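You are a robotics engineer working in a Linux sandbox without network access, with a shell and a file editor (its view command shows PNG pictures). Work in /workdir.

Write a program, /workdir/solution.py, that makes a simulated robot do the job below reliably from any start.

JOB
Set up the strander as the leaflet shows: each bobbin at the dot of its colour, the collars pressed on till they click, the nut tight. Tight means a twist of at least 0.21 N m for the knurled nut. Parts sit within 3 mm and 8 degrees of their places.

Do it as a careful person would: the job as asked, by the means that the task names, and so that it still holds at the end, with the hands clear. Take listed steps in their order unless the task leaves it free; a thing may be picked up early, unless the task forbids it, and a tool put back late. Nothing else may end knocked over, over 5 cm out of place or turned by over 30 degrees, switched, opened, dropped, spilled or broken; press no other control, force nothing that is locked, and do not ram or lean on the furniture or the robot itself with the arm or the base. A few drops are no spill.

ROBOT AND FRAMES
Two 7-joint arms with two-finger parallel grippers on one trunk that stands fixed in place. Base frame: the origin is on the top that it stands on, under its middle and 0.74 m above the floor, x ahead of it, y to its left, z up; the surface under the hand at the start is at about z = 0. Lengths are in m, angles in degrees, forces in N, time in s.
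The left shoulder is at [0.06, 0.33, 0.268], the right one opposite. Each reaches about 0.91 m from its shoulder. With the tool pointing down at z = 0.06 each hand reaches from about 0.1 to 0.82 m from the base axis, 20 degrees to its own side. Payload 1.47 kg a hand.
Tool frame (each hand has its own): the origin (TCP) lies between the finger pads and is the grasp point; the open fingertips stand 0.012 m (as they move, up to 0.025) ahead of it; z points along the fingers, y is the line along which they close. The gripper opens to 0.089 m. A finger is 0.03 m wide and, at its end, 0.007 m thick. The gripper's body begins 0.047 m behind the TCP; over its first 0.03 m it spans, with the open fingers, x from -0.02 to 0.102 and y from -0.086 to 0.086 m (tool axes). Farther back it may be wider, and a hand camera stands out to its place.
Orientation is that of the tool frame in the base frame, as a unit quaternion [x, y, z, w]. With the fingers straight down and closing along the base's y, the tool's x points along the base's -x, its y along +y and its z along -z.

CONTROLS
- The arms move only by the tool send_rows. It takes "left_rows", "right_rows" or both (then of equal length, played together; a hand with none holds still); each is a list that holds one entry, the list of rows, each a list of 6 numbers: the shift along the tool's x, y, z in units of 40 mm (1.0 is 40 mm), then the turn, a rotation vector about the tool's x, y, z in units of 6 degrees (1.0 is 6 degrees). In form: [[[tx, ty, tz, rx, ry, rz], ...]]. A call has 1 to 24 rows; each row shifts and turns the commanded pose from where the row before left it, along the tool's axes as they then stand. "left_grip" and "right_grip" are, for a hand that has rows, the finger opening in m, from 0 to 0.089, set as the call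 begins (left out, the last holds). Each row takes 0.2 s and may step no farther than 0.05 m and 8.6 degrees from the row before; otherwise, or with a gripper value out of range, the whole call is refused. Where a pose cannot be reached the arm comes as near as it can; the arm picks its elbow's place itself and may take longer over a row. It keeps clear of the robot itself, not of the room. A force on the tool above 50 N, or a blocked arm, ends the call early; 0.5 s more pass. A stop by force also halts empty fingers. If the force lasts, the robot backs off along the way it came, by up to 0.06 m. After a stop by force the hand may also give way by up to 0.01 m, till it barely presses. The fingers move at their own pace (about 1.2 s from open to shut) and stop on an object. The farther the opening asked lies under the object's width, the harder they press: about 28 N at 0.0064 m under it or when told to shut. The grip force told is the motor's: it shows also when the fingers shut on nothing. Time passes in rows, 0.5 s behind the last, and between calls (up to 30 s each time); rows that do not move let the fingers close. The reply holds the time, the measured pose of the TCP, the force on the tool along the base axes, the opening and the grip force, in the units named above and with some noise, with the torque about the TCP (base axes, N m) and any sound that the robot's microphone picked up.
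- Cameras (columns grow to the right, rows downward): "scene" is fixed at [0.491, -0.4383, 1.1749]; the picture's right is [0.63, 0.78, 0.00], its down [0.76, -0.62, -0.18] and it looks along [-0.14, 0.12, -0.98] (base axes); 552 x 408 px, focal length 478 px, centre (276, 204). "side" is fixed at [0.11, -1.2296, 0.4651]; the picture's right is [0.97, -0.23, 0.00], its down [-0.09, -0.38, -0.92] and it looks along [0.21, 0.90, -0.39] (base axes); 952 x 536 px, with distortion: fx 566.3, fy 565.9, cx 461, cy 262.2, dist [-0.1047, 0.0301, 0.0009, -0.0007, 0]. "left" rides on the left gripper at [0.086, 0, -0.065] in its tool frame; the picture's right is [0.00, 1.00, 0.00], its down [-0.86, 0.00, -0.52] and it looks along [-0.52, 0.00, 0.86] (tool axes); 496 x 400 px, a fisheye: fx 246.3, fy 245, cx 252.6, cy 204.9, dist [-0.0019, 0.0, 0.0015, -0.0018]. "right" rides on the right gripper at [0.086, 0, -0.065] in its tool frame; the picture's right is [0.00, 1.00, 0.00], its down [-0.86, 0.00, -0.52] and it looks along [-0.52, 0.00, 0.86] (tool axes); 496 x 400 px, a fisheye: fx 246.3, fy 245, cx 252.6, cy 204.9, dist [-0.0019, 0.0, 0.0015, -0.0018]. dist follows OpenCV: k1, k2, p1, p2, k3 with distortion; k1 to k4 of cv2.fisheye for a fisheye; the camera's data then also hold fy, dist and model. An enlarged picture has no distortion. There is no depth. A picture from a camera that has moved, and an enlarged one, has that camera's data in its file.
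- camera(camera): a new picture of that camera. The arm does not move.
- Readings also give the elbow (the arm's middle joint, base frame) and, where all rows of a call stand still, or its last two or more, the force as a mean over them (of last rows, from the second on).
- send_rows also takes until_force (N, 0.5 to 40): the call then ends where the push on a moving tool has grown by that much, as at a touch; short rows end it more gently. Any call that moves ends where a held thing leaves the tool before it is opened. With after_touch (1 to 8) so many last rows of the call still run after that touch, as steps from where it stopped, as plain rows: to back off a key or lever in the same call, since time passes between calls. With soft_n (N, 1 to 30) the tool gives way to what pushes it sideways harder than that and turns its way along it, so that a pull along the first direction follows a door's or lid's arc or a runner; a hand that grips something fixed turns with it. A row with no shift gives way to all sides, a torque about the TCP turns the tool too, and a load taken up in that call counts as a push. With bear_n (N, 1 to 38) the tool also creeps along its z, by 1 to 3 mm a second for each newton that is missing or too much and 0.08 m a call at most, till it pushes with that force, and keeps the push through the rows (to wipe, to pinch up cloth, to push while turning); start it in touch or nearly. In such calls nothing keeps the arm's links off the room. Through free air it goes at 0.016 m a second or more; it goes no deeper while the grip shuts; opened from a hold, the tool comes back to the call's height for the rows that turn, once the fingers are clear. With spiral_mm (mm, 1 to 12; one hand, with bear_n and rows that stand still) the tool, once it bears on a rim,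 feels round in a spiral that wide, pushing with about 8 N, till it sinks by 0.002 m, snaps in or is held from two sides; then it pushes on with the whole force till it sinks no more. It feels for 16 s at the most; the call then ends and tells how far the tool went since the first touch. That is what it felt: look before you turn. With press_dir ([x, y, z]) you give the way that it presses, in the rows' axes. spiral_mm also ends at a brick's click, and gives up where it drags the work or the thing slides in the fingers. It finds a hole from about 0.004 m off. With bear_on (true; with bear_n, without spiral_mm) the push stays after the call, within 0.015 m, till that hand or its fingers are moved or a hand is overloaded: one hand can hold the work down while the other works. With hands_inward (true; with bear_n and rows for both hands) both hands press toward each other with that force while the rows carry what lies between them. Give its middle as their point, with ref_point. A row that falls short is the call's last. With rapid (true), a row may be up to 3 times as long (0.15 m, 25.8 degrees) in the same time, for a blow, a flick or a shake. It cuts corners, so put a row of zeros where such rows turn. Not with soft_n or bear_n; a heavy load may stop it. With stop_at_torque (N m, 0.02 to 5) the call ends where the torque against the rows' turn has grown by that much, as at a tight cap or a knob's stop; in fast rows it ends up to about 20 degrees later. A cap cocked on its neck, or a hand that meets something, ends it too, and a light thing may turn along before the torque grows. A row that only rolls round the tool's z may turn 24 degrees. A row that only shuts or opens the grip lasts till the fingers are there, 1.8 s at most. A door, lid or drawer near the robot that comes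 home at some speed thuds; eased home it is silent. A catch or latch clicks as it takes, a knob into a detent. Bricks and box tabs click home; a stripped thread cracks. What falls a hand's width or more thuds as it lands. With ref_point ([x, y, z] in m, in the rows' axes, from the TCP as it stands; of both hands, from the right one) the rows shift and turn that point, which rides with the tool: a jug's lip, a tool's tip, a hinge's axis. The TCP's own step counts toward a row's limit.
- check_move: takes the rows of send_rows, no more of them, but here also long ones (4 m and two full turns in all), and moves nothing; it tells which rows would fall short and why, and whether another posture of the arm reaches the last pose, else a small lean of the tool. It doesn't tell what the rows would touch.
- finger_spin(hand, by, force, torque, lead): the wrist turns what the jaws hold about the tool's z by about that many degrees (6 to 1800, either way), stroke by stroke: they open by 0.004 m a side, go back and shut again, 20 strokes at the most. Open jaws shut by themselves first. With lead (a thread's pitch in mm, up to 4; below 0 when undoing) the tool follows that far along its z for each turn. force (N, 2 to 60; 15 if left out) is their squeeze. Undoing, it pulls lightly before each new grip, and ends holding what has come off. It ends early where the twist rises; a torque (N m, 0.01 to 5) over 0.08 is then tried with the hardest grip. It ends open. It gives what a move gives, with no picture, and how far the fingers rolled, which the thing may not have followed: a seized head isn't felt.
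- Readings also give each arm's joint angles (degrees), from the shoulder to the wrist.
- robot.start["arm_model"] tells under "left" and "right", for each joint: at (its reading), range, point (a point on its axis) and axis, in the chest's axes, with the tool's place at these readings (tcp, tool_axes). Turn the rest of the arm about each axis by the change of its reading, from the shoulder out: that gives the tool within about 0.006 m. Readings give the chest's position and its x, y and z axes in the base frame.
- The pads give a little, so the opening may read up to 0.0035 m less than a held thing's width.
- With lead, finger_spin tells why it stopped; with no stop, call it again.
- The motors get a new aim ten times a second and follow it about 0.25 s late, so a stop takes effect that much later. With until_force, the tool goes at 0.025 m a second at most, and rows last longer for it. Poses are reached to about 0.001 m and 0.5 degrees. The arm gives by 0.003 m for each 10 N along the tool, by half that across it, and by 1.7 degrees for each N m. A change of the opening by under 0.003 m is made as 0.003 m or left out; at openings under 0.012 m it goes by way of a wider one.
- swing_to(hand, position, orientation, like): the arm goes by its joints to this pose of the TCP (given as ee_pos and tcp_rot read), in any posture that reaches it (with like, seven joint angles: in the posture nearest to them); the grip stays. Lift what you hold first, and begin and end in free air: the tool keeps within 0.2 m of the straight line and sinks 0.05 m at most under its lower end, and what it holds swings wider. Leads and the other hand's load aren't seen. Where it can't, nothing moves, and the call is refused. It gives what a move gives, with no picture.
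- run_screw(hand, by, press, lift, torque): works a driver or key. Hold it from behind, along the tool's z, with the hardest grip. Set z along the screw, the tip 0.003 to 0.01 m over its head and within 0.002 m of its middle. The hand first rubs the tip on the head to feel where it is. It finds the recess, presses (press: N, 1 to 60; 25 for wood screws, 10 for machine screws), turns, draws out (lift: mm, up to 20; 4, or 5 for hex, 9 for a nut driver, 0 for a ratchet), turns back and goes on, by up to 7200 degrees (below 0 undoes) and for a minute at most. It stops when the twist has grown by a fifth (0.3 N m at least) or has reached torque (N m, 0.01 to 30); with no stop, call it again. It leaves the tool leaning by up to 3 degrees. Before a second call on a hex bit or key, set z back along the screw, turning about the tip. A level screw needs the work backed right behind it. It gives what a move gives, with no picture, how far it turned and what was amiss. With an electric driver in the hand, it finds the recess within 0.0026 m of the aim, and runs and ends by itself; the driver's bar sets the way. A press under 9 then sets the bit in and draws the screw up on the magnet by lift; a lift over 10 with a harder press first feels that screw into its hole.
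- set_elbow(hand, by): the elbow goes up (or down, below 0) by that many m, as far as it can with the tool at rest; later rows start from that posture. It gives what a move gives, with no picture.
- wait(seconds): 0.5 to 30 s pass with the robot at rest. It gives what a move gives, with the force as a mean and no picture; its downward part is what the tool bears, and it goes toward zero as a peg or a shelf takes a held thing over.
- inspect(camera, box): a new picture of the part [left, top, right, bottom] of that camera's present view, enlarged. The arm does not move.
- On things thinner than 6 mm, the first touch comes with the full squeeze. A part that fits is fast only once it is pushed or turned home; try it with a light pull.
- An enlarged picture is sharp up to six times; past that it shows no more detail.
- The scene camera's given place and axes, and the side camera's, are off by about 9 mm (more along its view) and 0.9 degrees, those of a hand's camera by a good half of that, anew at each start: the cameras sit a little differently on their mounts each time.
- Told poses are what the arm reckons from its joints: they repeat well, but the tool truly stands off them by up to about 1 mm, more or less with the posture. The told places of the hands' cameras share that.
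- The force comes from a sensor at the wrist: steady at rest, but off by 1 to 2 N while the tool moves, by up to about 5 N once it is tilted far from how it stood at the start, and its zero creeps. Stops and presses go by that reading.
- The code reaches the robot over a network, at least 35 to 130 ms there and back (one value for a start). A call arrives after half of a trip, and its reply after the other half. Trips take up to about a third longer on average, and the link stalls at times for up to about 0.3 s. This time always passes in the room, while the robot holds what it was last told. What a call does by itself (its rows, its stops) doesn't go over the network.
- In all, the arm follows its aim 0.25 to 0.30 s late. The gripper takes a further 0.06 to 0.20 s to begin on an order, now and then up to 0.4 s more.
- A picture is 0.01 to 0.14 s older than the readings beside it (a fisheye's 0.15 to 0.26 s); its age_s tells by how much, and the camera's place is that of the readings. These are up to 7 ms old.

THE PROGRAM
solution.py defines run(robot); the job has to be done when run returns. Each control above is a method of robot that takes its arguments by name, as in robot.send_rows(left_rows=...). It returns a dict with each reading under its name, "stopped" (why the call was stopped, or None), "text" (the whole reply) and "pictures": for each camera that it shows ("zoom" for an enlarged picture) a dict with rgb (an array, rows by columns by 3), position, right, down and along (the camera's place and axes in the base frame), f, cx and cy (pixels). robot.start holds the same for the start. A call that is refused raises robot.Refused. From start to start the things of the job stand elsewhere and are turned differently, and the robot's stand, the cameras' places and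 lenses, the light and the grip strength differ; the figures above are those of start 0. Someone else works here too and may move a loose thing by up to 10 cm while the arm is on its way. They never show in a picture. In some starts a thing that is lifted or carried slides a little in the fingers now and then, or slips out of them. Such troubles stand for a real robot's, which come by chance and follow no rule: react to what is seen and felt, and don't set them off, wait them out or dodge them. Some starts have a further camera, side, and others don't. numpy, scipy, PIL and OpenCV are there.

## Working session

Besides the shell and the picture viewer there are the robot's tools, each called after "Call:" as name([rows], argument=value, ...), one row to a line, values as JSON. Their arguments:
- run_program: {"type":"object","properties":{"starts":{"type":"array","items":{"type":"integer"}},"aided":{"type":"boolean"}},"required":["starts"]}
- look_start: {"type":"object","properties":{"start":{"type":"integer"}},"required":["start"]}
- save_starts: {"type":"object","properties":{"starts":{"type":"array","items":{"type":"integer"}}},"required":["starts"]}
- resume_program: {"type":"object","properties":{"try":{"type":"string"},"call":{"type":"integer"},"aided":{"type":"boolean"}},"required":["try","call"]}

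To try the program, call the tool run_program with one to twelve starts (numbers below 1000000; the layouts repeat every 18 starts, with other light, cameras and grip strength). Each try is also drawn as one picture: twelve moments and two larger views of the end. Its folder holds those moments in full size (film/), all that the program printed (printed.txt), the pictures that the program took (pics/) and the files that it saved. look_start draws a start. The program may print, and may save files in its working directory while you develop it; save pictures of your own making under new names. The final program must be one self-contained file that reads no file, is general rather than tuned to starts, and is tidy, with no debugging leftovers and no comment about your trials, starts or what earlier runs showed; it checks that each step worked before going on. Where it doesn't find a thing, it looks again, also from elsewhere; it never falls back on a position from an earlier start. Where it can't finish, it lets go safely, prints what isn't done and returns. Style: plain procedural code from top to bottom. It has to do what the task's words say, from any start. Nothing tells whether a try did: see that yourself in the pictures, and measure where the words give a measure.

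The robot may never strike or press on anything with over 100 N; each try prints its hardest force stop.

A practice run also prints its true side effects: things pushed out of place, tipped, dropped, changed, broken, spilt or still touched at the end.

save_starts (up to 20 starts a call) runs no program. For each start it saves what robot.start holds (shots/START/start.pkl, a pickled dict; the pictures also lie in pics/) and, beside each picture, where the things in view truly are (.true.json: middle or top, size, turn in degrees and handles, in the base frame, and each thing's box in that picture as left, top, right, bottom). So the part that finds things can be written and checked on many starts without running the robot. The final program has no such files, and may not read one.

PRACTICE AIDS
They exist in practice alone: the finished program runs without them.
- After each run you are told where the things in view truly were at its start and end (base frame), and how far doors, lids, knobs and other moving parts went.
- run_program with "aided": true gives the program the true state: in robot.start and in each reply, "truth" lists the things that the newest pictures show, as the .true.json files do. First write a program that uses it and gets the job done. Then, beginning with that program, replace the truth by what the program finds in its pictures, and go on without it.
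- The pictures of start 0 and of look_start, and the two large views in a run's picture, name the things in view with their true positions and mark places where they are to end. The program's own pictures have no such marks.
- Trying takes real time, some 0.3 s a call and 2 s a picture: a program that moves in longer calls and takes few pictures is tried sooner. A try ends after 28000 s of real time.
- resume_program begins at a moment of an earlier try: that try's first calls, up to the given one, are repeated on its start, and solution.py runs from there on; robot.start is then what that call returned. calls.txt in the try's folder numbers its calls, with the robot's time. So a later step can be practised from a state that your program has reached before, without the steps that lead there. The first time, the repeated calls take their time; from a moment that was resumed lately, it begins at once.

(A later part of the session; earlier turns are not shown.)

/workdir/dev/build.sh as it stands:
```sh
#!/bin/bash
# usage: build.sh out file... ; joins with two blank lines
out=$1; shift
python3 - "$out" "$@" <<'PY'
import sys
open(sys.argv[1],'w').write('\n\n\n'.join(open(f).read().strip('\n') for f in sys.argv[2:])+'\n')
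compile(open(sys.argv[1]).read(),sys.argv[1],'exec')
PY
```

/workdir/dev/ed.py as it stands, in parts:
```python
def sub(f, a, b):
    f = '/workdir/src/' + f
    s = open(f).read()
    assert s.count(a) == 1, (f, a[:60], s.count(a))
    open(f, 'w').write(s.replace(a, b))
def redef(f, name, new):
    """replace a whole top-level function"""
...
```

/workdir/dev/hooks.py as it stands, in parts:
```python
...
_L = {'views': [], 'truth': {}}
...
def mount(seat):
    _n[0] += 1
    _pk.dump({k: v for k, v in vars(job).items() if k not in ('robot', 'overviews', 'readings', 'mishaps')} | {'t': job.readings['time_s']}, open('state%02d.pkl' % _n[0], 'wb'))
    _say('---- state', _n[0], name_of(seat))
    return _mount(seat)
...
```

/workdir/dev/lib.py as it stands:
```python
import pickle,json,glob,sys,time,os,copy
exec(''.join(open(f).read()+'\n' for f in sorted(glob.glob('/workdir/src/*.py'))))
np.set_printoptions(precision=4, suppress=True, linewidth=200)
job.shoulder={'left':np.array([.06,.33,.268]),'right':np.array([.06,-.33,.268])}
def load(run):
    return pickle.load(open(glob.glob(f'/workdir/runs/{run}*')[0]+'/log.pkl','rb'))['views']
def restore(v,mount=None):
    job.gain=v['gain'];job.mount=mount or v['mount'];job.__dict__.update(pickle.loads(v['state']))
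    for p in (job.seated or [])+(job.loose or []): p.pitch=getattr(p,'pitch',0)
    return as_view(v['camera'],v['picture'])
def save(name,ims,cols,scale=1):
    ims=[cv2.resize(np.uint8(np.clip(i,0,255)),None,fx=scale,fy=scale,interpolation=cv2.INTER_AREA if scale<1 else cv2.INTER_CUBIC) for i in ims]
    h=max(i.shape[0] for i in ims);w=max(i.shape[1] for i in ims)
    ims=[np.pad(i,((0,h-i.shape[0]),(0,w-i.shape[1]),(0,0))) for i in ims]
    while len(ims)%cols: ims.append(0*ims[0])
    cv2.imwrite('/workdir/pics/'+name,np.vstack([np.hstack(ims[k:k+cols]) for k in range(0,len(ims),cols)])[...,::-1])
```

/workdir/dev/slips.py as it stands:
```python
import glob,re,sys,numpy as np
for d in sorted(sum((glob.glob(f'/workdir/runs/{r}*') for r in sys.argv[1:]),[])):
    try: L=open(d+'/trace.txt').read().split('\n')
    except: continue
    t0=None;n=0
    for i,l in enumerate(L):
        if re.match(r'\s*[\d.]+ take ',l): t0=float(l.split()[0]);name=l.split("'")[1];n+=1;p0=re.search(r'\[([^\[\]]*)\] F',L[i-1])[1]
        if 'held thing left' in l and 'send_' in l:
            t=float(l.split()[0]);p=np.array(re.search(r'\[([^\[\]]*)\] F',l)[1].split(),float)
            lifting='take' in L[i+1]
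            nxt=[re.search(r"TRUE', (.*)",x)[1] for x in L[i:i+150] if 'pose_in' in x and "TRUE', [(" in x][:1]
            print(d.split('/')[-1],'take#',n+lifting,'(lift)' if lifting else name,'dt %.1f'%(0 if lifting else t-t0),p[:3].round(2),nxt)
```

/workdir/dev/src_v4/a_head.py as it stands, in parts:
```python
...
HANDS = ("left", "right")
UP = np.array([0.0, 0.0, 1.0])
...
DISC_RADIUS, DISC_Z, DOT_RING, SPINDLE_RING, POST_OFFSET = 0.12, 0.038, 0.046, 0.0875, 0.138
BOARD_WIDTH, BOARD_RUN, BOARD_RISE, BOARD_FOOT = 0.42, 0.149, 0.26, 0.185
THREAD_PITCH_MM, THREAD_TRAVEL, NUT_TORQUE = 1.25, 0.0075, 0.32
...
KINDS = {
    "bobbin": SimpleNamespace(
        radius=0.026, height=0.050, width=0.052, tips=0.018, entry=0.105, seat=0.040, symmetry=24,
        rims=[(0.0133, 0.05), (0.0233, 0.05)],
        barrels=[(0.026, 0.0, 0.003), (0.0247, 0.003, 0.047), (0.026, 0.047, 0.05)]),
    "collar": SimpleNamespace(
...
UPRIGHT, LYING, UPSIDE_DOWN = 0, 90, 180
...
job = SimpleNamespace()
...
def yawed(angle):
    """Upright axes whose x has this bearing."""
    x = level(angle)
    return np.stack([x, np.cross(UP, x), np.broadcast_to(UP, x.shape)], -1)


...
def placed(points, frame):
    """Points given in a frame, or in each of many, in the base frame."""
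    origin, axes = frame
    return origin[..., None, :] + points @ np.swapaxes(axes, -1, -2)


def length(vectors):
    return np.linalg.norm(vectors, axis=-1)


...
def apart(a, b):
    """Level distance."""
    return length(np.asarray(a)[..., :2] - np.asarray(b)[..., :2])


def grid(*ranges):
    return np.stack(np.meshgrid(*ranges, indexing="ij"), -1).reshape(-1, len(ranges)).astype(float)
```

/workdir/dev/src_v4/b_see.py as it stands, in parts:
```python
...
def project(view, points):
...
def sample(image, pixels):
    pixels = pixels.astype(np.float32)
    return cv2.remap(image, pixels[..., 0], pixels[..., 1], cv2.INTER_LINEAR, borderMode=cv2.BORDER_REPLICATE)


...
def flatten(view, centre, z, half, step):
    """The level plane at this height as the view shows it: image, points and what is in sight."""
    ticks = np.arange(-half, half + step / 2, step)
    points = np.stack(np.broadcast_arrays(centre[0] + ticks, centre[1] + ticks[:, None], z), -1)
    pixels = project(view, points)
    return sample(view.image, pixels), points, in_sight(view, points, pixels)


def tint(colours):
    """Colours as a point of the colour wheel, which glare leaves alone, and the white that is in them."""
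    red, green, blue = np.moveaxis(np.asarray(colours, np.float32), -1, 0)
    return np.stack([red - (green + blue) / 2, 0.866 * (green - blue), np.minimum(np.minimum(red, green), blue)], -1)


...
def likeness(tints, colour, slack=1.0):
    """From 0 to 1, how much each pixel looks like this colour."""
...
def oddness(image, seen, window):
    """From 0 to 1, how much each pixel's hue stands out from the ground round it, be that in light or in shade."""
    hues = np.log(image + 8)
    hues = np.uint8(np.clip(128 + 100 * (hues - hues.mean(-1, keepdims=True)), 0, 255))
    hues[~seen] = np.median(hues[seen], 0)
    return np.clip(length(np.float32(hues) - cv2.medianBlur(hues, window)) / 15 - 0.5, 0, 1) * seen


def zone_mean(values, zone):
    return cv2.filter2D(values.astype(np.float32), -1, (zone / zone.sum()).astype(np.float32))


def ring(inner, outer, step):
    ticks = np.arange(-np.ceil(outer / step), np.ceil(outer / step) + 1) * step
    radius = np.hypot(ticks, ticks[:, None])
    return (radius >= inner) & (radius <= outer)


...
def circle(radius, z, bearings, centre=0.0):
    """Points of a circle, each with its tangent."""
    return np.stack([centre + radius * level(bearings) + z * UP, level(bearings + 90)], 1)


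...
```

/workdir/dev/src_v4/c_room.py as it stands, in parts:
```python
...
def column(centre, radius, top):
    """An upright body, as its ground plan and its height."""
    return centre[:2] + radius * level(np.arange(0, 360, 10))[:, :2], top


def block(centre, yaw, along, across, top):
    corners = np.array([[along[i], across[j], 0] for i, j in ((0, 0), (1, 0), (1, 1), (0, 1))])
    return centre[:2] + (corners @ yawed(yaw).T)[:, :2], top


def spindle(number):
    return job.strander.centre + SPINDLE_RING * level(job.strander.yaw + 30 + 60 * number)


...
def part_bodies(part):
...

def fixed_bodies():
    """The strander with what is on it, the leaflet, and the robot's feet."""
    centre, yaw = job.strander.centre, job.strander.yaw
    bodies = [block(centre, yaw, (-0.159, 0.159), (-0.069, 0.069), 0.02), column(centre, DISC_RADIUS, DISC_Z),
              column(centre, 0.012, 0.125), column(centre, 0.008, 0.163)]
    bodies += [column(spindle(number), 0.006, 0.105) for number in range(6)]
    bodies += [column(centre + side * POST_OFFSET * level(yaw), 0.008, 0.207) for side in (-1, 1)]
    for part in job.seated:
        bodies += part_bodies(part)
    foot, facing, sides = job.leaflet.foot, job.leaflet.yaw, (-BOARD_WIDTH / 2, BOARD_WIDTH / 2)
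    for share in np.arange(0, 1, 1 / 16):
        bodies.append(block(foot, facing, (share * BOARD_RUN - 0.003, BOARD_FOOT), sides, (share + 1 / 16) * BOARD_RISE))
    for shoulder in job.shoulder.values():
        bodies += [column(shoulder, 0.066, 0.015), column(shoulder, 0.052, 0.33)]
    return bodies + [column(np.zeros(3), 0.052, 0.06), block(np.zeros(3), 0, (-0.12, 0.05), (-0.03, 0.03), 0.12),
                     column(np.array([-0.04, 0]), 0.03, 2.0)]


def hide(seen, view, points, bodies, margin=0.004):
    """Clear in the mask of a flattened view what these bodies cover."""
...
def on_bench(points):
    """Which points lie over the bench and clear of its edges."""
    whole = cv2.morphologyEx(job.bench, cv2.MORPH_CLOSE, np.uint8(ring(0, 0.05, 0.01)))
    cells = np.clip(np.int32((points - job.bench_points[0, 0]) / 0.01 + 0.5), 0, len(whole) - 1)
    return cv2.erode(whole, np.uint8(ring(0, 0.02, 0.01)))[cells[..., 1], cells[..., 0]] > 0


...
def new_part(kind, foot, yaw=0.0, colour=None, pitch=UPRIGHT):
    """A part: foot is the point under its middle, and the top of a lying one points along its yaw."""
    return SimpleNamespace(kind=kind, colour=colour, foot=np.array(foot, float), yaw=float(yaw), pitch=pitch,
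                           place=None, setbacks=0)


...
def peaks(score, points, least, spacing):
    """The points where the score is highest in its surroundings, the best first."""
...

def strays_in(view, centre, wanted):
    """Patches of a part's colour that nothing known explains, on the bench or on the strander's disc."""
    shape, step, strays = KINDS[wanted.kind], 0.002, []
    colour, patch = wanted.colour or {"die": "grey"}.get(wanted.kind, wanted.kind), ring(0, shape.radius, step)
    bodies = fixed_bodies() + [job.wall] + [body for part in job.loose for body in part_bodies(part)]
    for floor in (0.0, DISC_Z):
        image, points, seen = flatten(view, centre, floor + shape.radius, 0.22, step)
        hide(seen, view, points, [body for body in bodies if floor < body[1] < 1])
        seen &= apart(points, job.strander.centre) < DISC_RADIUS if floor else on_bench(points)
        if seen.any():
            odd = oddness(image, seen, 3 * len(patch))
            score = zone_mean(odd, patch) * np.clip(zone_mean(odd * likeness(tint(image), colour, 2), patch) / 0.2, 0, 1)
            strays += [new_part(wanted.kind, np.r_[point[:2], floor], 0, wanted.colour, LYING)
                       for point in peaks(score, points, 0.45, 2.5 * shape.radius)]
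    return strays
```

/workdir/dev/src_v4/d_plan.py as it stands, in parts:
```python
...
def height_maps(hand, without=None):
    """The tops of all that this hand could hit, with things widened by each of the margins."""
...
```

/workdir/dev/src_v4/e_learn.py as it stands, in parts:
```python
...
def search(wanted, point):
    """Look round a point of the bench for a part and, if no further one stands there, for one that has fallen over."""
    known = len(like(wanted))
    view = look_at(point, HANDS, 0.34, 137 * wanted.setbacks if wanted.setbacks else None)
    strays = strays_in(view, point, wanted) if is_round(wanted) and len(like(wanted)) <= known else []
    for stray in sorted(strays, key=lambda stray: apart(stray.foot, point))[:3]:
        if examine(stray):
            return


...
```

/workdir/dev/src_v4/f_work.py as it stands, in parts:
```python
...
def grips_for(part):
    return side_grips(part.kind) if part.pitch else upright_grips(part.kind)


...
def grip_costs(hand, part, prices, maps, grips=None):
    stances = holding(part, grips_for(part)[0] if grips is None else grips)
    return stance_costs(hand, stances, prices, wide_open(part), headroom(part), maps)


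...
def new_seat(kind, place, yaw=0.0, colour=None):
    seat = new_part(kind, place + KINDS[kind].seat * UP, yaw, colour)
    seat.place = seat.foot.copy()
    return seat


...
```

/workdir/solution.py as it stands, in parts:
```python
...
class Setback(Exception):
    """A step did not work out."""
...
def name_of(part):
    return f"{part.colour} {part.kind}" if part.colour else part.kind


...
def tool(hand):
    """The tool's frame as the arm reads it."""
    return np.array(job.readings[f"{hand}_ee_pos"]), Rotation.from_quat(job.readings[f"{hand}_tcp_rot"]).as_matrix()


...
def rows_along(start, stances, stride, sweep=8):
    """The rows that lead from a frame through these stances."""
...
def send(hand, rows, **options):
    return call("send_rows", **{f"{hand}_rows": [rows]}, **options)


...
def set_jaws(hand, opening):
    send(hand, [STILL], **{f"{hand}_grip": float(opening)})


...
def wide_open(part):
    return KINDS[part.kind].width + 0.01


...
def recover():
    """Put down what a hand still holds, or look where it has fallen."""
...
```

```bash
cd /workdir && sed -i "s/t0=None;n=0/t0=0;n=0;name='?'/; s/lifting='take' in L\[i+1\]/lifting='in take' in L[i+1]/" dev/slips.py && python3 dev/slips.py 019 021 022 024 | cut -c1-170; grep -A3 "held thing left" runs/019_start13/trace.txt | cut -c1-150 | head; grep -c . runs/024_start9/trace.txt
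```

```text
019_start0 take# 16 (lift) dt 0.0 [ 0.45 -0.46  0.1 ] []
019_start13 take# 1 (lift) dt 0.0 [ 0.44 -0.01  0.11] []
019_start13 take# 0 ? dt 202.3 [ 0.44 -0.01  0.11] []
019_start17 take# 3 yellow bobbin dt 2.7 [0.42 0.18 0.12] []
019_start17 take# 6 (lift) dt 0.0 [0.26 0.19 0.11] []
021_start2 take# 2 red bobbin dt 3.5 [0.49 0.31 0.11] ["[('red core bob', [0.457, 0.187, 0.026], 90)])"]
021_start7 take# 2 blue bobbin dt 2.8 [0.12 0.1  0.11] []
022_start2 take# 3 (lift) dt 0.0 [ 0.36 -0.43  0.1 ] ["[('closing die', [0.364, -0.357, 0.011], 180)])"]
022_start9 take# 3 (lift) dt 0.0 [ 0.24 -0.09  0.1 ] ["[('closing die', [0.257, -0.075, 0.011], 0)])"]
022_start9 take# 6 red bobbin dt 0.5 [0.45 0.42 0.11] ["[('red core bob', [0.443, 0.412, 0.025], 0)])"]
022_start9 take# 8 yellow bobbin dt 1.8 [0.22 0.55 0.11] ["[('yellow core ', [0.253, 0.622, 0.026], 90)])"]
022_start9 take# 11 brown bobbin dt 5.8 [0.12 0.64 0.11] ["[('brown core b', [0.127, 0.66, 0.025], 0)])"]
024_start1 take# 16 die dt 3.4 [ 0.39 -0.57  0.16] ["[('closing die', [0.329, -0.627, 0.011], 180)])"]
024_start13 take# 4 green bobbin dt 6.2 [ 0.44 -0.22  0.17] ["[('green core b', [0.463, -0.189, 0.025], 0)])"]
024_start14 take# 1 red bobbin dt 4.4 [0.41 0.21 0.17] ["[('red core bob', [0.489, 0.212, 0.026], 90)])"]
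024_start16 take# 13 (lift) dt 0.0 [ 0.34 -0.03  0.1 ] []
024_start17 take# 4 green bobbin dt 5.4 [ 0.44 -0.01  0.17] ["[('green core b', [0.457, 0.052, 0.025], 0)])"]
024_start4 take# 6 white bobbin dt 0.7 [0.38 0.3  0.11] ["[('white core b', [0.384, 0.248, 0.026], 90)])"]
024_start4 take# 12 collar dt 4.2 [ 0.35 -0.19  0.13] ["[('locking coll', [0.521, -0.132, 0.008], 0)])"]
024_start4 take# 14 collar dt 3.4 [ 0.31 -0.12  0.26] ["[('locking coll', [0.413, -0.055, 0.008], 0)])"]
024_start9 take# 1 (lift) dt 0.0 [0.44 0.42 0.11] ["[('red core bob', [0.445, 0.417, 0.025], 0)])"]
 201.8    send_ r 2  [ 0.4355 -0.0142  0.1067 59.845   0.0571] F [0.0, 0.3, 0.1] w 0.0442 J [9, 16, 32, 122, -11, 46, -12] ['stopped in row 2 (right h
 201.8 SETBACK in take the right hand was stopped in row 2 (right hand): the held thing left the tool; the commanded pose is now the measured one
 201.8 SETBACK in mount the right hand was stopped in row 2 (right hand): the held thing left the tool; the commanded pose is now the measured one
 202.3    send_ r 1  [ 0.4356 -0.0141  0.1068 59.845   0.0571] F [-0.3, 0.3, 0.0] w 0.0442 J [9, 16, 32, 122, -11, 46, -12] ['stopped in row 1 (right 
 202.3 SETBACK in recover the right hand was stopped in row 1 (right hand): the held thing left the tool; the commanded pose is now the measured one
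977
```

```bash
cd /workdir && python3 - <<'E' 2>&1 | tail -12
exec(open('dev/lib.py').read())
V=load('024_start4')
ims=[]
for i in (75,85,88,1):
    view=restore(V[i])
    t=np.arange(-0.17,0.17,0.0007)
    P=np.stack(np.broadcast_arrays(t[None,:],t[:,None]*1,0.013),-1)
    P=placed(P.reshape(-1,3),(job.strander.centre,yawed(job.strander.yaw))).reshape(P.shape)
    im=sample(view.image,project(view,P)).copy()
    for x in (-0.145,0.145):
        for y in (-0.055,0.055): cv2.circle(im,(int((x+.17)/.0007),int((y+.17)/.0007)),int(.007/.0007),(255,0,255),1)
    cv2.rectangle(im,(int(.01/.0007),int(.1/.0007)),(int(.33/.0007),int(.24/.0007)),(0,255,0),1)
    ims.append(im)
save('m.png',ims,2,1)
E
```

```text
(no output)
```

View /workdir/pics/m.png

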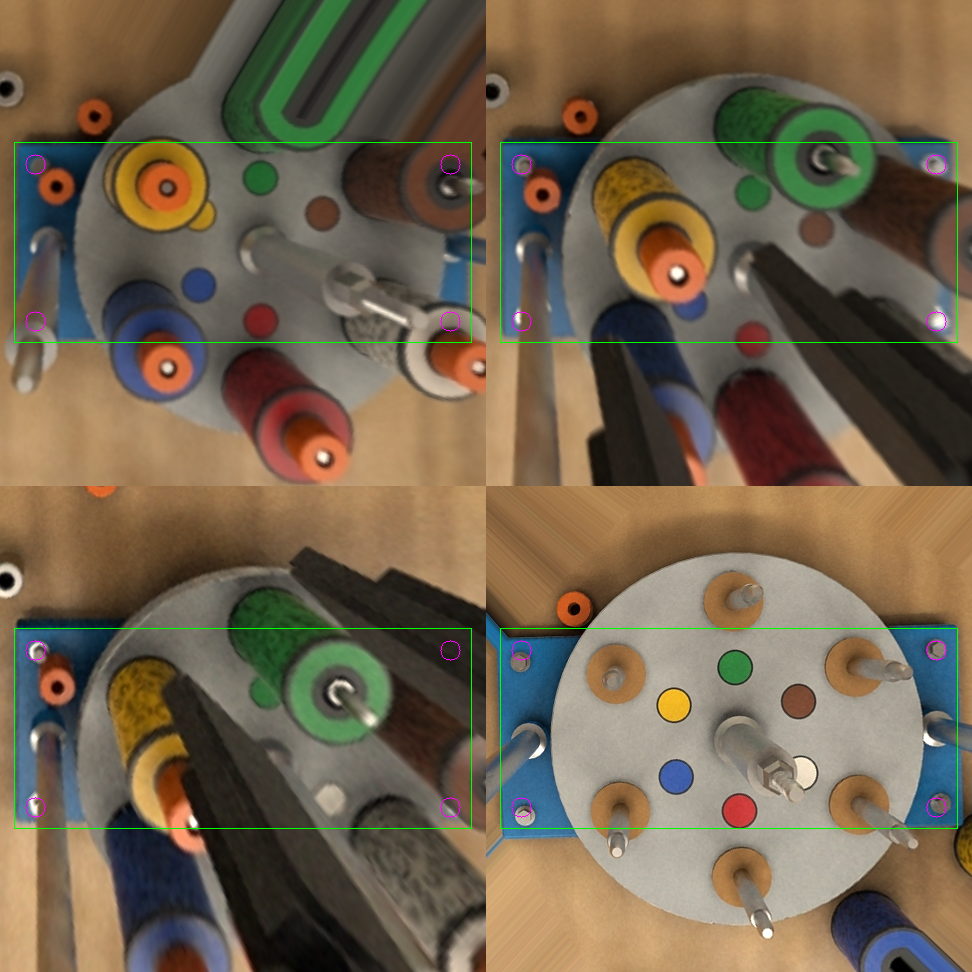

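```bash
cd /workdir && cat > /tmp/e.py <<'E'
exec(open('/workdir/dev/ed.py').read())
sub('c_room.py','''    bodies = [block(centre, yaw, (-0.159, 0.159), (-0.069, 0.069), 0.02), column(centre, DISC_RADIUS, DISC_Z),
              column(centre, 0.012, 0.125), column(centre, 0.008, 0.163)]
''','''    bodies = [block(centre, yaw, *np.outer(BASE_HALF, (-1, 1)), BASE_Z), column(centre, DISC_RADIUS, DISC_Z),
              column(centre, 0.012, 0.125), column(centre, 0.008, 0.163)]
    bolts = placed(grid((-0.145, 0.145), (-0.055, 0.055), [0]), (centre, yawed(yaw)))
    bodies += [column(bolt, 0.006, 0.018) for bolt in bolts]
''')
sub('c_room.py','def fixed_bodies():','''def floor_at(points):
    """The height of the flat ground under these points: the disc, the strander's base or the bench."""
    local = np.abs((points - job.strander.centre) @ yawed(job.strander.yaw))[..., :2]
    return np.select([length(local) < DISC_RADIUS, (local < BASE_HALF).all(-1)], [DISC_Z, BASE_Z], 0.0)


def fixed_bodies():''')
sub('a_head.py','BOARD_WIDTH, BOARD_RUN','BASE_HALF, BASE_Z = (0.159, 0.069), 0.012\nBOARD_WIDTH, BOARD_RUN')
redef('c_room.py','strays_in','''def strays_in(view, centre, wanted):
    """Patches of a part's colour that nothing known explains, on the bench or on the strander, the likeliest first."""
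    radius, step, scores, places = KINDS[wanted.kind].radius, 0.002, [], []
    colour, patch = wanted.colour or {"die": "grey"}.get(wanted.kind, wanted.kind), ring(0, radius, step)
    bodies = fixed_bodies() + [body for part in job.loose for body in part_bodies(part)]
    for floor in (0.0, BASE_Z, DISC_Z):
        image, points, seen = flatten(view, centre, floor + radius, 0.22, step)
        hide(seen, view, points, [body for body in bodies if floor < body[1] < 1], 0.003)
        seen &= (floor_at(points) == floor) & (on_bench(points) | (floor > 0))
        odd = oddness(image, seen, 3 * len(patch))
        tinged = zone_mean(odd * likeness(tint(image), colour, 2), patch)
        scores.append(zone_mean(odd, patch) * np.clip(tinged / 0.2, 0, 1 + tinged))
        places.append(points - radius * UP)
    return [new_part(wanted.kind, foot, 0, wanted.colour, LYING)
            for foot in peaks(np.array(scores), np.array(places), 0.45, 2.5 * radius)]
''')
sub('b_see.py','''    hues[~seen] = np.median(hues[seen], 0)
''','''    hues[~seen] = np.median(hues[seen], 0) if seen.any() else 0
''')
sub('e_learn.py','for stray in sorted(strays, key=lambda stray: apart(stray.foot, point))[:3]:','for stray in strays[:3]:')
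E
python3 /tmp/e.py; cat > dev/t15.py <<'E'
exec(open('/workdir/dev/lib.py').read())
V=load('024_start4')
W=pickle.load(open('runs/024_start4/state14.pkl','rb'));vars(job).update(W)
for i,v in enumerate(V[:120]):
    if 'search' in v['by'] and 'look_at' in v['by'] and i>70:
        view=restore(v);c=(view.position+view.axes[:,2]*0.2)*(1,1,0)
        S=strays_in(view,np.array([0.35,-0.1,0]),new_part('collar',(0,0,0)))
        print(i,view.position.round(2),[s.foot.round(3).tolist() for s in S])
        for s in S[:0]: pass
part=new_part('collar',(0.365,-0.082,0.012));job.snags=[];job.random=np.random.default_rng(0)
restore(V[100]);job.loose.append(part)
seat=new_seat('collar',spindle(0))
for h in HANDS:
    g,p=grips_for(part);c=grip_costs(h,part,p,height_maps(h,part));print(h,c.min(),g[c.argmin()],np.isfinite(c).sum())
E
python3 dev/t15.py 2>&1 | tail -20
```

```text
75 [ 0.38 -0.08  0.32] [[0.364, -0.08, 0.012], [0.35, 0.084, 0.038], [0.284, 0.046, 0.038], [0.23, 0.12, 0.038]]
93 [0.44 0.38 0.32] []
94 [ 0.47 -0.19  0.33] [[0.364, -0.08, 0.012], [0.288, 0.04, 0.038], [0.354, 0.078, 0.038]]
95 [ 0.31 -0.16  0.3 ] []
96 [0.26 0.32 0.32] [[0.344, 0.1, 0.038]]
101 [ 0.14 -0.02  0.32] [[0.368, -0.08, 0.012], [0.338, 0.084, 0.038], [0.432, 0.012, 0.038]]
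106 [0.37 0.01 0.32] [[0.364, -0.082, 0.012], [0.348, 0.086, 0.038]]
115 [ 0.45 -0.56  0.32] []
118 [0.44 0.65 0.32] []
left 10.700961461757139 [  0.0107  -0.0107   0.0311 315.     -10.    ] 1
right 10.73538622019942 [  0.0107  -0.0107   0.0311 315.     -10.    ] 3
```

```bash
cd /workdir && cat > dev/z_exp5.py <<'E'
_rng, _armed = None, [False]
_follow = follow
def follow(hand, way):
    """practice only: let the held part fall somewhere near the strander"""
    near = np.flatnonzero(apart(way, job.strander.centre) < 0.19)
    if not (_armed[0] and job.held and len(near) > 3 and apart(way[-1], job.strander.centre) < 0.11):
        return _follow(hand, way)
    _armed[0] = False
    k = max(int(_rng.choice(near[:-1])), 2)
    _follow(hand, way[:k + 1])
    rows = rows_along(job.aim[hand], way[k:k + 4], 0.04)
    send(hand, rows[:24], **{f'{hand}_grip': float(wide_open(job.held.part))})
    job.aim[hand] = tool(hand)
    set_jaws(hand, KINDS[job.held.part.kind].width - 0.008)
    _L['drop'] = (len(_L['views']), way[k].copy())
    raise Setback('injected')

def _where(seat, before):
    n, at = _L.pop('drop')
    key = {'bobbin': '%s core' % seat.colour, 'plate': 'lay plate', 'die': 'closing die'}.get(seat.kind, seat.kind)
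    out = None
    for v in _L['views'][n:]:
        T = [t for t in v['truth'] or [] if key in t['name'] and not any(length(np.array(t['centre']) - b) < 0.004 for b in before)]
        if T: out = T[0]; break
    rel = lambda p: ((np.array(p[:3]) - job.strander.centre) @ yawed(job.strander.yaw) * 1000).round().astype(int).tolist()
    return 'from %s to %s' % (rel(at), out and (rel(out['centre']), out['tilt']))

def assemble():
    global _rng
    _rng = np.random.default_rng(int(job.robot.start['pictures']['scene']['rgb'].sum()))
    for step in job.steps:
        for seat in list(step):
            _armed[0] = _rng.random() < 0.6
            t0, notes, done = job.readings['time_s'], [], False
            before = [np.array(t['centre']) for v in _L['views'] for t in v['truth'] or []]
            for _ in range(4):
                try:
                    recover(); mount(seat); done = True
                    break
                except job.mishaps as e:
                    seat.setbacks += 1; notes.append(str(e)[:45])
                    if 'to be found' in str(e): break
            if notes:
                print(name_of(seat), 'OK' if done else 'FAILED', '%.0f-%.0f' % (t0, job.readings['time_s']), _where(seat, before) if 'drop' in _L else '', [n for n in notes if n != 'injected'] or '')
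            if not done and seat.kind in ('bobbin', 'plate', 'bridge'):
                return
E
dev/build.sh solution.py src/*.py dev/hooks.py dev/z_exp5.py
```

```text
(no output)
```

Call:
run_program(starts=[20,24,27,28,29,34], aided=true)

```text
start 20: the program ran to its end; ended at 332 s after 245 calls; force stops 0; side effects: none; picture: runs/025_start20/film.png
truly, at the start (base frame, m): red core bobbin middle [0.421, 0.155, 0.025], turned 151.0 degrees; blue core bobbin middle [0.233, 0.125, 0.025], turned -145.0 degrees; yellow core bobbin middle [0.347, 0.313, 0.025], turned -119.0 degrees; green core bobbin middle [0.586, 0.277, 0.025], turned -120.0 degrees; brown core bobbin middle [0.219, 0.272, 0.025], turned 3.0 degrees; white core bobbin middle [0.333, 0.212, 0.025], turned -117.0 degrees; lay plate middle [0.451, -0.234, 0.009], turned 11.0 degrees; die bridge middle [0.327, -0.555, 0.008], turned -157.0 degrees; closing die middle [0.363, -0.426, 0.011], turned -140.0 degrees; locking collar middle [0.184, -0.094, 0.008], turned 123.0 degrees; locking collar middle [0.184, -0.269, 0.008], turned 37.0 degrees; locking collar middle [0.29, -0.369, 0.008], turned 172.0 degrees; locking collar middle [0.304, -0.238, 0.008], turned 160.0 degrees; locking collar middle [0.297, -0.294, 0.008], turned 149.0 degrees; locking collar middle [0.353, -0.298, 0.008], turned 145.0 degrees; knurled nut middle [0.488, -0.346, 0.011], turned 22.0 degrees
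truly, at the end (base frame, m): red core bobbin middle [0.236, -0.05, 0.065], turned 123.0 degrees; blue core bobbin middle [0.329, -0.147, 0.063], turned -16.0 degrees; yellow core bobbin middle [0.347, 0.313, 0.025], turned -119.0 degrees; green core bobbin middle [0.586, 0.277, 0.025], turned -120.0 degrees; brown core bobbin middle [0.219, 0.272, 0.025], turned 3.0 degrees; white core bobbin middle [0.333, 0.212, 0.025], turned -117.0 degrees; lay plate middle [0.451, -0.234, 0.009], turned 11.0 degrees; die bridge middle [0.327, -0.555, 0.008], turned -157.0 degrees; closing die middle [0.363, -0.426, 0.011], turned -140.0 degrees; locking collar middle [0.184, -0.094, 0.008], turned 123.0 degrees; locking collar middle [0.184, -0.269, 0.008], turned 37.0 degrees; locking collar middle [0.29, -0.369, 0.008], turned 172.0 degrees; locking collar middle [0.304, -0.238, 0.008], turned 160.0 degrees; locking collar middle [0.297, -0.294, 0.008], turned 149.0 degrees; locking collar middle [0.353, -0.298, 0.008], turned 145.0 degrees; knurled nut middle [0.488, -0.346, 0.011], turned 22.0 degrees
blue bobbin FAILED 208-312 from [-59, 41, 197] to ([-98, -5, 63], 0) ['no hand can get at the blue bobbin', 'no hand can get at the blue bobbin', 'no hand can get at the blue bobbin']
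The strander is set up.
real 286 s, robot 332 s

start 24: the program ran to its end; ended at 923 s after 640 calls; force stops 0; side effects: none; picture: runs/025_start24/film.png
truly, at the start (base frame, m): red core bobbin middle [0.484, 0.513, 0.025], turned -4.0 degrees; blue core bobbin middle [0.281, 0.454, 0.025], turned -142.0 degrees; yellow core bobbin middle [0.322, 0.653, 0.025], turned -90.0 degrees; green core bobbin middle [0.378, 0.563, 0.025], turned -165.0 degrees; brown core bobbin middle [0.155, 0.529, 0.025], turned -3.0 degrees; white core bobbin middle [0.487, 0.391, 0.025], turned 156.0 degrees; lay plate middle [0.48, 0.091, 0.009], turned -66.0 degrees; die bridge middle [0.218, -0.22, 0.008], turned 10.0 degrees; closing die middle [0.517, -0.055, 0.011], turned -99.0 degrees; locking collar middle [0.216, 0.125, 0.008], turned 31.0 degrees; locking collar middle [0.185, 0.075, 0.008], turned 38.0 degrees; locking collar middle [0.268, -0.07, 0.008], turned 173.0 degrees; locking collar middle [0.354, 0.07, 0.008], turned -162.0 degrees; locking collar middle [0.36, -0.027, 0.008], turned -162.0 degrees; locking collar middle [0.452, -0.007, 0.008], turned 12.0 degrees; knurled nut middle [0.451, -0.158, 0.011], turned 32.0 degrees
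truly, at the end (base frame, m): red core bobbin middle [0.237, 0.25, 0.065], turned 26.0 degrees; blue core bobbin middle [0.282, 0.174, 0.065], turned 143.0 degrees; yellow core bobbin middle [0.37, 0.174, 0.065], turned -90.0 degrees; green core bobbin middle [0.413, 0.25, 0.065], turned -159.0 degrees; brown core bobbin middle [0.37, 0.326, 0.065], turned -4.0 degrees; white core bobbin middle [0.298, 0.282, 0.064], turned -72.0 degrees; lay plate middle [0.48, 0.091, 0.009], turned -66.0 degrees; die bridge middle [0.218, -0.22, 0.008], turned 10.0 degrees; closing die middle [0.517, -0.055, 0.011], turned -99.0 degrees; locking collar middle [0.216, 0.125, 0.008], turned 31.0 degrees; locking collar middle [0.185, 0.075, 0.008], turned 38.0 degrees; locking collar middle [0.268, -0.07, 0.008], turned 173.0 degrees; locking collar middle [0.354, 0.07, 0.008], turned -162.0 degrees; locking collar middle [0.36, -0.027, 0.008], turned -162.0 degrees; locking collar middle [0.452, -0.007, 0.008], turned 12.0 degrees; knurled nut middle [0.451, -0.158, 0.011], turned 32.0 degrees
red bobbin OK 138-246  ['the red bobbin is not where it was']
green bobbin OK 361-408 from [0, -87, 168] to ([0, -88, 65], 0) 
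white bobbin FAILED 454-910 from [83, 6, 270] to ([32, 27, 64], 90) ['the white bobbin is not to be found']
The strander is set up.
real 773 s, robot 923 s

start 27: the program ran to its end; ended at 737 s after 498 calls; force stops 0; side effects: none; picture: runs/025_start27/film.png
truly, at the start (base frame, m): red core bobbin middle [0.444, 0.415, 0.025], turned 65.0 degrees; blue core bobbin middle [0.207, 0.364, 0.025], turned 58.0 degrees; yellow core bobbin middle [0.204, 0.53, 0.025], turned -168.0 degrees; green core bobbin middle [0.446, 0.658, 0.025], turned -73.0 degrees; brown core bobbin middle [0.117, 0.643, 0.025], turned 30.0 degrees; white core bobbin middle [0.327, 0.533, 0.025], turned -13.0 degrees; lay plate middle [0.072, 0.133, 0.009], turned -121.0 degrees; die bridge middle [0.299, -0.246, 0.008], turned 158.0 degrees; closing die middle [0.239, -0.086, 0.011], turned 129.0 degrees; locking collar middle [0.462, 0.158, 0.008], turned 81.0 degrees; locking collar middle [0.353, 0.051, 0.008], turned 159.0 degrees; locking collar middle [0.416, -0.029, 0.008], turned -107.0 degrees; locking collar middle [0.466, 0.053, 0.008], turned 80.0 degrees; locking collar middle [0.309, -0.004, 0.008], turned -146.0 degrees; locking collar middle [0.372, -0.132, 0.008], turned 1.0 degrees; knurled nut middle [0.572, -0.05, 0.011], turned -5.0 degrees
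truly, at the end (base frame, m): red core bobbin middle [0.238, 0.25, 0.065], turned 80.0 degrees; blue core bobbin middle [0.282, 0.174, 0.065], turned -3.0 degrees; yellow core bobbin middle [0.526, 0.36, 0.026], turned -96.0 degrees; green core bobbin middle [0.446, 0.658, 0.025], turned -73.0 degrees; brown core bobbin middle [0.117, 0.643, 0.025], turned 30.0 degrees; white core bobbin middle [0.327, 0.533, 0.025], turned -13.0 degrees; lay plate middle [0.072, 0.133, 0.009], turned -121.0 degrees; die bridge middle [0.299, -0.246, 0.008], turned 158.0 degrees; closing die middle [0.239, -0.086, 0.011], turned 129.0 degrees; locking collar middle [0.462, 0.158, 0.008], turned 81.0 degrees; locking collar middle [0.353, 0.051, 0.008], turned 159.0 degrees; locking collar middle [0.416, -0.029, 0.008], turned -107.0 degrees; locking collar middle [0.466, 0.053, 0.008], turned 80.0 degrees; locking collar middle [0.309, -0.004, 0.008], turned -146.0 degrees; locking collar middle [0.372, -0.132, 0.008], turned 1.0 degrees; knurled nut middle [0.572, -0.05, 0.011], turned -5.0 degrees
blue bobbin OK 213-543 from [121, 112, 133] to ([234, 108, 26], 90) ['the blue bobbin is not where it was']
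yellow bobbin FAILED 543-717 from [96, -91, 176] to ([110, -201, 26], 90) ['no hand can get at the yellow bobbin', 'no hand can get at the yellow bobbin', 'no hand can get at the yellow bobbin']
The strander is set up.
real 671 s, robot 737 s

start 28: the program ran to its end; ended at 1686 s after 1176 calls; force stops 0; side effects: none; picture: runs/025_start28/film.png
truly, at the start (base frame, m): red core bobbin middle [0.422, 0.126, 0.025], turned -169.0 degrees; blue core bobbin middle [0.143, 0.152, 0.025], turned 55.0 degrees; yellow core bobbin middle [0.294, 0.35, 0.025], turned -80.0 degrees; green core bobbin middle [0.49, 0.309, 0.025], turned -69.0 degrees; brown core bobbin middle [0.199, 0.421, 0.025], turned 162.0 degrees; white core bobbin middle [0.302, 0.221, 0.025], turned 87.0 degrees; lay plate middle [0.507, -0.209, 0.009], turned 10.0 degrees; die bridge middle [0.174, -0.106, 0.008], turned 84.0 degrees; closing die middle [0.49, -0.433, 0.011], turned -46.0 degrees; locking collar middle [0.421, -0.263, 0.008], turned 35.0 degrees; locking collar middle [0.274, -0.245, 0.008], turned -159.0 degrees; locking collar middle [0.254, -0.296, 0.008], turned -44.0 degrees; locking collar middle [0.484, -0.041, 0.008], turned 38.0 degrees; locking collar middle [0.364, -0.31, 0.008], turned -147.0 degrees; locking collar middle [0.314, -0.333, 0.008], turned -128.0 degrees; knurled nut middle [0.569, -0.337, 0.011], turned 47.0 degrees
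truly, at the end (base frame, m): red core bobbin middle [0.238, 0.0, 0.065], turned -166.0 degrees; blue core bobbin middle [0.281, -0.076, 0.065], turned 25.0 degrees; yellow core bobbin middle [0.369, -0.076, 0.065], turned 58.0 degrees; green core bobbin middle [0.413, -0.001, 0.065], turned -135.0 degrees; brown core bobbin middle [0.37, 0.076, 0.065], turned 40.0 degrees; white core bobbin middle [0.281, 0.077, 0.065], turned 121.0 degrees; lay plate middle [0.388, -0.042, 0.107], turned 24.0 degrees; die bridge middle [0.174, -0.106, 0.008], turned 84.0 degrees; closing die middle [0.49, -0.433, 0.011], turned -46.0 degrees; locking collar middle [0.421, -0.263, 0.008], turned 35.0 degrees; locking collar middle [0.325, -0.035, 0.046], turned -160.0 degrees; locking collar middle [0.254, -0.296, 0.008], turned -44.0 degrees; locking collar middle [0.484, -0.041, 0.008], turned 38.0 degrees; locking collar middle [0.364, -0.31, 0.008], turned -147.0 degrees; locking collar middle [0.314, -0.333, 0.008], turned -128.0 degrees; knurled nut middle [0.569, -0.337, 0.011], turned 47.0 degrees
red bobbin OK 144-321 from [97, -42, 241] to ([412, -7, 25], 180) 
yellow bobbin OK 389-515 from [170, -77, 139] to ([225, -138, 25], 180) 
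green bobbin OK 515-771 from [35, -111, 168] to ([43, -200, 26], 90) 
brown bobbin OK 771-972 from [107, -63, 170] to ([208, -81, 26], 90) 
collar FAILED 1008-1128 from [-32, 24, 214] to ([-36, 1, 46], 0) ['no hand can get at the collar', 'no hand can get at the collar', 'no hand can get at the collar']
collar FAILED 1128-1185  ['no hand can get at the collar', 'no hand can get at the collar', 'no hand can get at the collar', 'no hand can get at the collar']
collar FAILED 1185-1244  ['no hand can get at the collar', 'no hand can get at the collar', 'no hand can get at the collar', 'no hand can get at the collar']
collar FAILED 1244-1296  ['no hand can get at the collar', 'no hand can get at the collar', 'no hand can get at the collar', 'no hand can get at the collar']
collar FAILED 1296-1354  ['no hand can get at the collar', 'no hand can get at the collar', 'no hand can get at the collar', 'no hand can get at the collar']
collar FAILED 1354-1416  ['no hand can get at the collar', 'no hand can get at the collar', 'no hand can get at the collar', 'no hand can get at the collar']
plate FAILED 1416-1678 from [-46, -63, 218] to ([-43, -62, 107], 11) ['the plate is not to be found']
The strander is set up.
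real 1415 s, robot 1686 s

start 29: the program ran to its end; ended at 2710 s after 1852 calls; force stops 0; side effects: none; picture: runs/025_start29/film.png
truly, at the start (base frame, m): red core bobbin middle [0.421, -0.109, 0.025], turned 103.0 degrees; blue core bobbin middle [0.189, 0.035, 0.025], turned 75.0 degrees; yellow core bobbin middle [0.402, 0.025, 0.025], turned 111.0 degrees; green core bobbin middle [0.338, 0.118, 0.025], turned 165.0 degrees; brown core bobbin middle [0.256, 0.15, 0.025], turned -152.0 degrees; white core bobbin middle [0.316, -0.064, 0.025], turned 167.0 degrees; lay plate middle [0.529, -0.53, 0.009], turned 77.0 degrees; die bridge middle [0.061, -0.591, 0.008], turned -102.0 degrees; closing die middle [0.422, -0.389, 0.011], turned 135.0 degrees; locking collar middle [0.2, -0.382, 0.008], turned 11.0 degrees; locking collar middle [0.338, -0.543, 0.008], turned -155.0 degrees; locking collar middle [0.216, -0.476, 0.008], turned -163.0 degrees; locking collar middle [0.304, -0.471, 0.008], turned -71.0 degrees; locking collar middle [0.366, -0.427, 0.008], turned -137.0 degrees; locking collar middle [0.312, -0.595, 0.008], turned -99.0 degrees; knurled nut middle [0.429, -0.576, 0.011], turned 180.0 degrees
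truly, at the end (base frame, m): red core bobbin middle [0.238, -0.25, 0.065], turned -158.0 degrees; blue core bobbin middle [0.281, -0.326, 0.065], turned 49.0 degrees; yellow core bobbin middle [0.37, -0.326, 0.065], turned -173.0 degrees; green core bobbin middle [0.413, -0.251, 0.065], turned 165.0 degrees; brown core bobbin middle [0.37, -0.174, 0.065], turned -150.0 degrees; white core bobbin middle [0.281, -0.174, 0.065], turned -97.0 degrees; lay plate middle [0.45, -0.33, 0.031], turned 87.0 degrees; die bridge middle [0.061, -0.591, 0.008], turned -102.0 degrees; closing die middle [0.417, -0.396, 0.011], turned 132.0 degrees; locking collar middle [0.369, -0.326, 0.099], turned 57.0 degrees; locking collar middle [0.237, -0.25, 0.099], turned -153.0 degrees; locking collar middle [0.279, -0.35, 0.098], turned -157.0 degrees; locking collar middle [0.281, -0.174, 0.099], turned -26.0 degrees; locking collar middle [0.413, -0.25, 0.099], turned -123.0 degrees; locking collar middle [0.281, -0.326, 0.099], turned 23.0 degrees; knurled nut middle [0.429, -0.576, 0.011], turned 180.0 degrees
red bobbin OK 151-279 from [112, -65, 229] to ([344, -109, 25], 0) 
blue bobbin OK 279-454 from [153, 102, 121] to ([151, 97, 25], 0) 
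yellow bobbin OK 454-720 from [45, -96, 168] to ([121, -96, 26], 90) ['the right hand was stopped in row 2 (right ha', 'the right hand was stopped in row 2 (right ha']
brown bobbin OK 766-897  ['the brown bobbin is not where it was']
white bobbin OK 897-1014  ['the left hand was stopped in row 5 (left hand']
collar OK 1014-1200 from [-49, -86, 156] to ([-46, -82, 46], 0) 
collar OK 1263-1440 from [-97, 45, 173] to ([-100, 46, 98], 0) 
collar FAILED 1539-2468  ['the collar is not to be found']
plate FAILED 2468-2704 from [-88, -117, 185] to ([-79, -125, 31], 30) ['the plate is not to be found']
The strander is set up.
real 2339 s, robot 2710 s

start 34: the program ran to its end; ended at 377 s after 260 calls; force stops 0; side effects: none; picture: runs/025_start34/film.png
truly, at the start (base frame, m): red core bobbin middle [0.421, 0.448, 0.025], turned 169.0 degrees; blue core bobbin middle [0.161, 0.496, 0.025], turned 170.0 degrees; yellow core bobbin middle [0.345, 0.554, 0.025], turned 13.0 degrees; green core bobbin middle [0.45, 0.649, 0.025], turned -117.0 degrees; brown core bobbin middle [0.107, 0.584, 0.025], turned -9.0 degrees; white core bobbin middle [0.333, 0.452, 0.025], turned -151.0 degrees; lay plate middle [0.442, -0.026, 0.009], turned 174.0 degrees; die bridge middle [0.191, -0.024, 0.008], turned -92.0 degrees; closing die middle [0.052, 0.109, 0.011], turned 135.0 degrees; locking collar middle [0.296, 0.046, 0.008], turned 124.0 degrees; locking collar middle [0.289, -0.032, 0.008], turned 7.0 degrees; locking collar middle [0.373, -0.196, 0.008], turned -69.0 degrees; locking collar middle [0.438, 0.066, 0.008], turned 76.0 degrees; locking collar middle [0.361, 0.02, 0.008], turned 166.0 degrees; locking collar middle [0.261, -0.151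, 0.008], turned -92.0 degrees; knurled nut middle [0.254, -0.229, 0.011], turned 29.0 degrees
truly, at the end (base frame, m): red core bobbin middle [0.237, 0.25, 0.065], turned 156.0 degrees; blue core bobbin middle [0.299, 0.221, 0.064], turned 56.0 degrees; yellow core bobbin middle [0.345, 0.554, 0.025], turned 13.0 degrees; green core bobbin middle [0.45, 0.649, 0.025], turned -117.0 degrees; brown core bobbin middle [0.107, 0.584, 0.025], turned -9.0 degrees; white core bobbin middle [0.333, 0.452, 0.025], turned -151.0 degrees; lay plate middle [0.442, -0.026, 0.009], turned 174.0 degrees; die bridge middle [0.191, -0.024, 0.008], turned -92.0 degrees; closing die middle [0.052, 0.109, 0.011], turned 135.0 degrees; locking collar middle [0.296, 0.046, 0.008], turned 124.0 degrees; locking collar middle [0.289, -0.032, 0.008], turned 7.0 degrees; locking collar middle [0.373, -0.196, 0.008], turned -69.0 degrees; locking collar middle [0.438, 0.066, 0.008], turned 76.0 degrees; locking collar middle [0.361, 0.02, 0.008], turned 166.0 degrees; locking collar middle [0.261, -0.151, 0.008], turned -92.0 degrees; knurled nut middle [0.254, -0.229, 0.011], turned 29.0 degrees
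blue bobbin FAILED 208-355 from [-13, 43, 226] to ([-28, 26, 64], 90) ['no hand can get at the blue bobbin', 'no hand can get at the blue bobbin', 'no hand can get at the blue bobbin']
The strander is set up.
real 339 s, robot 377 s
```

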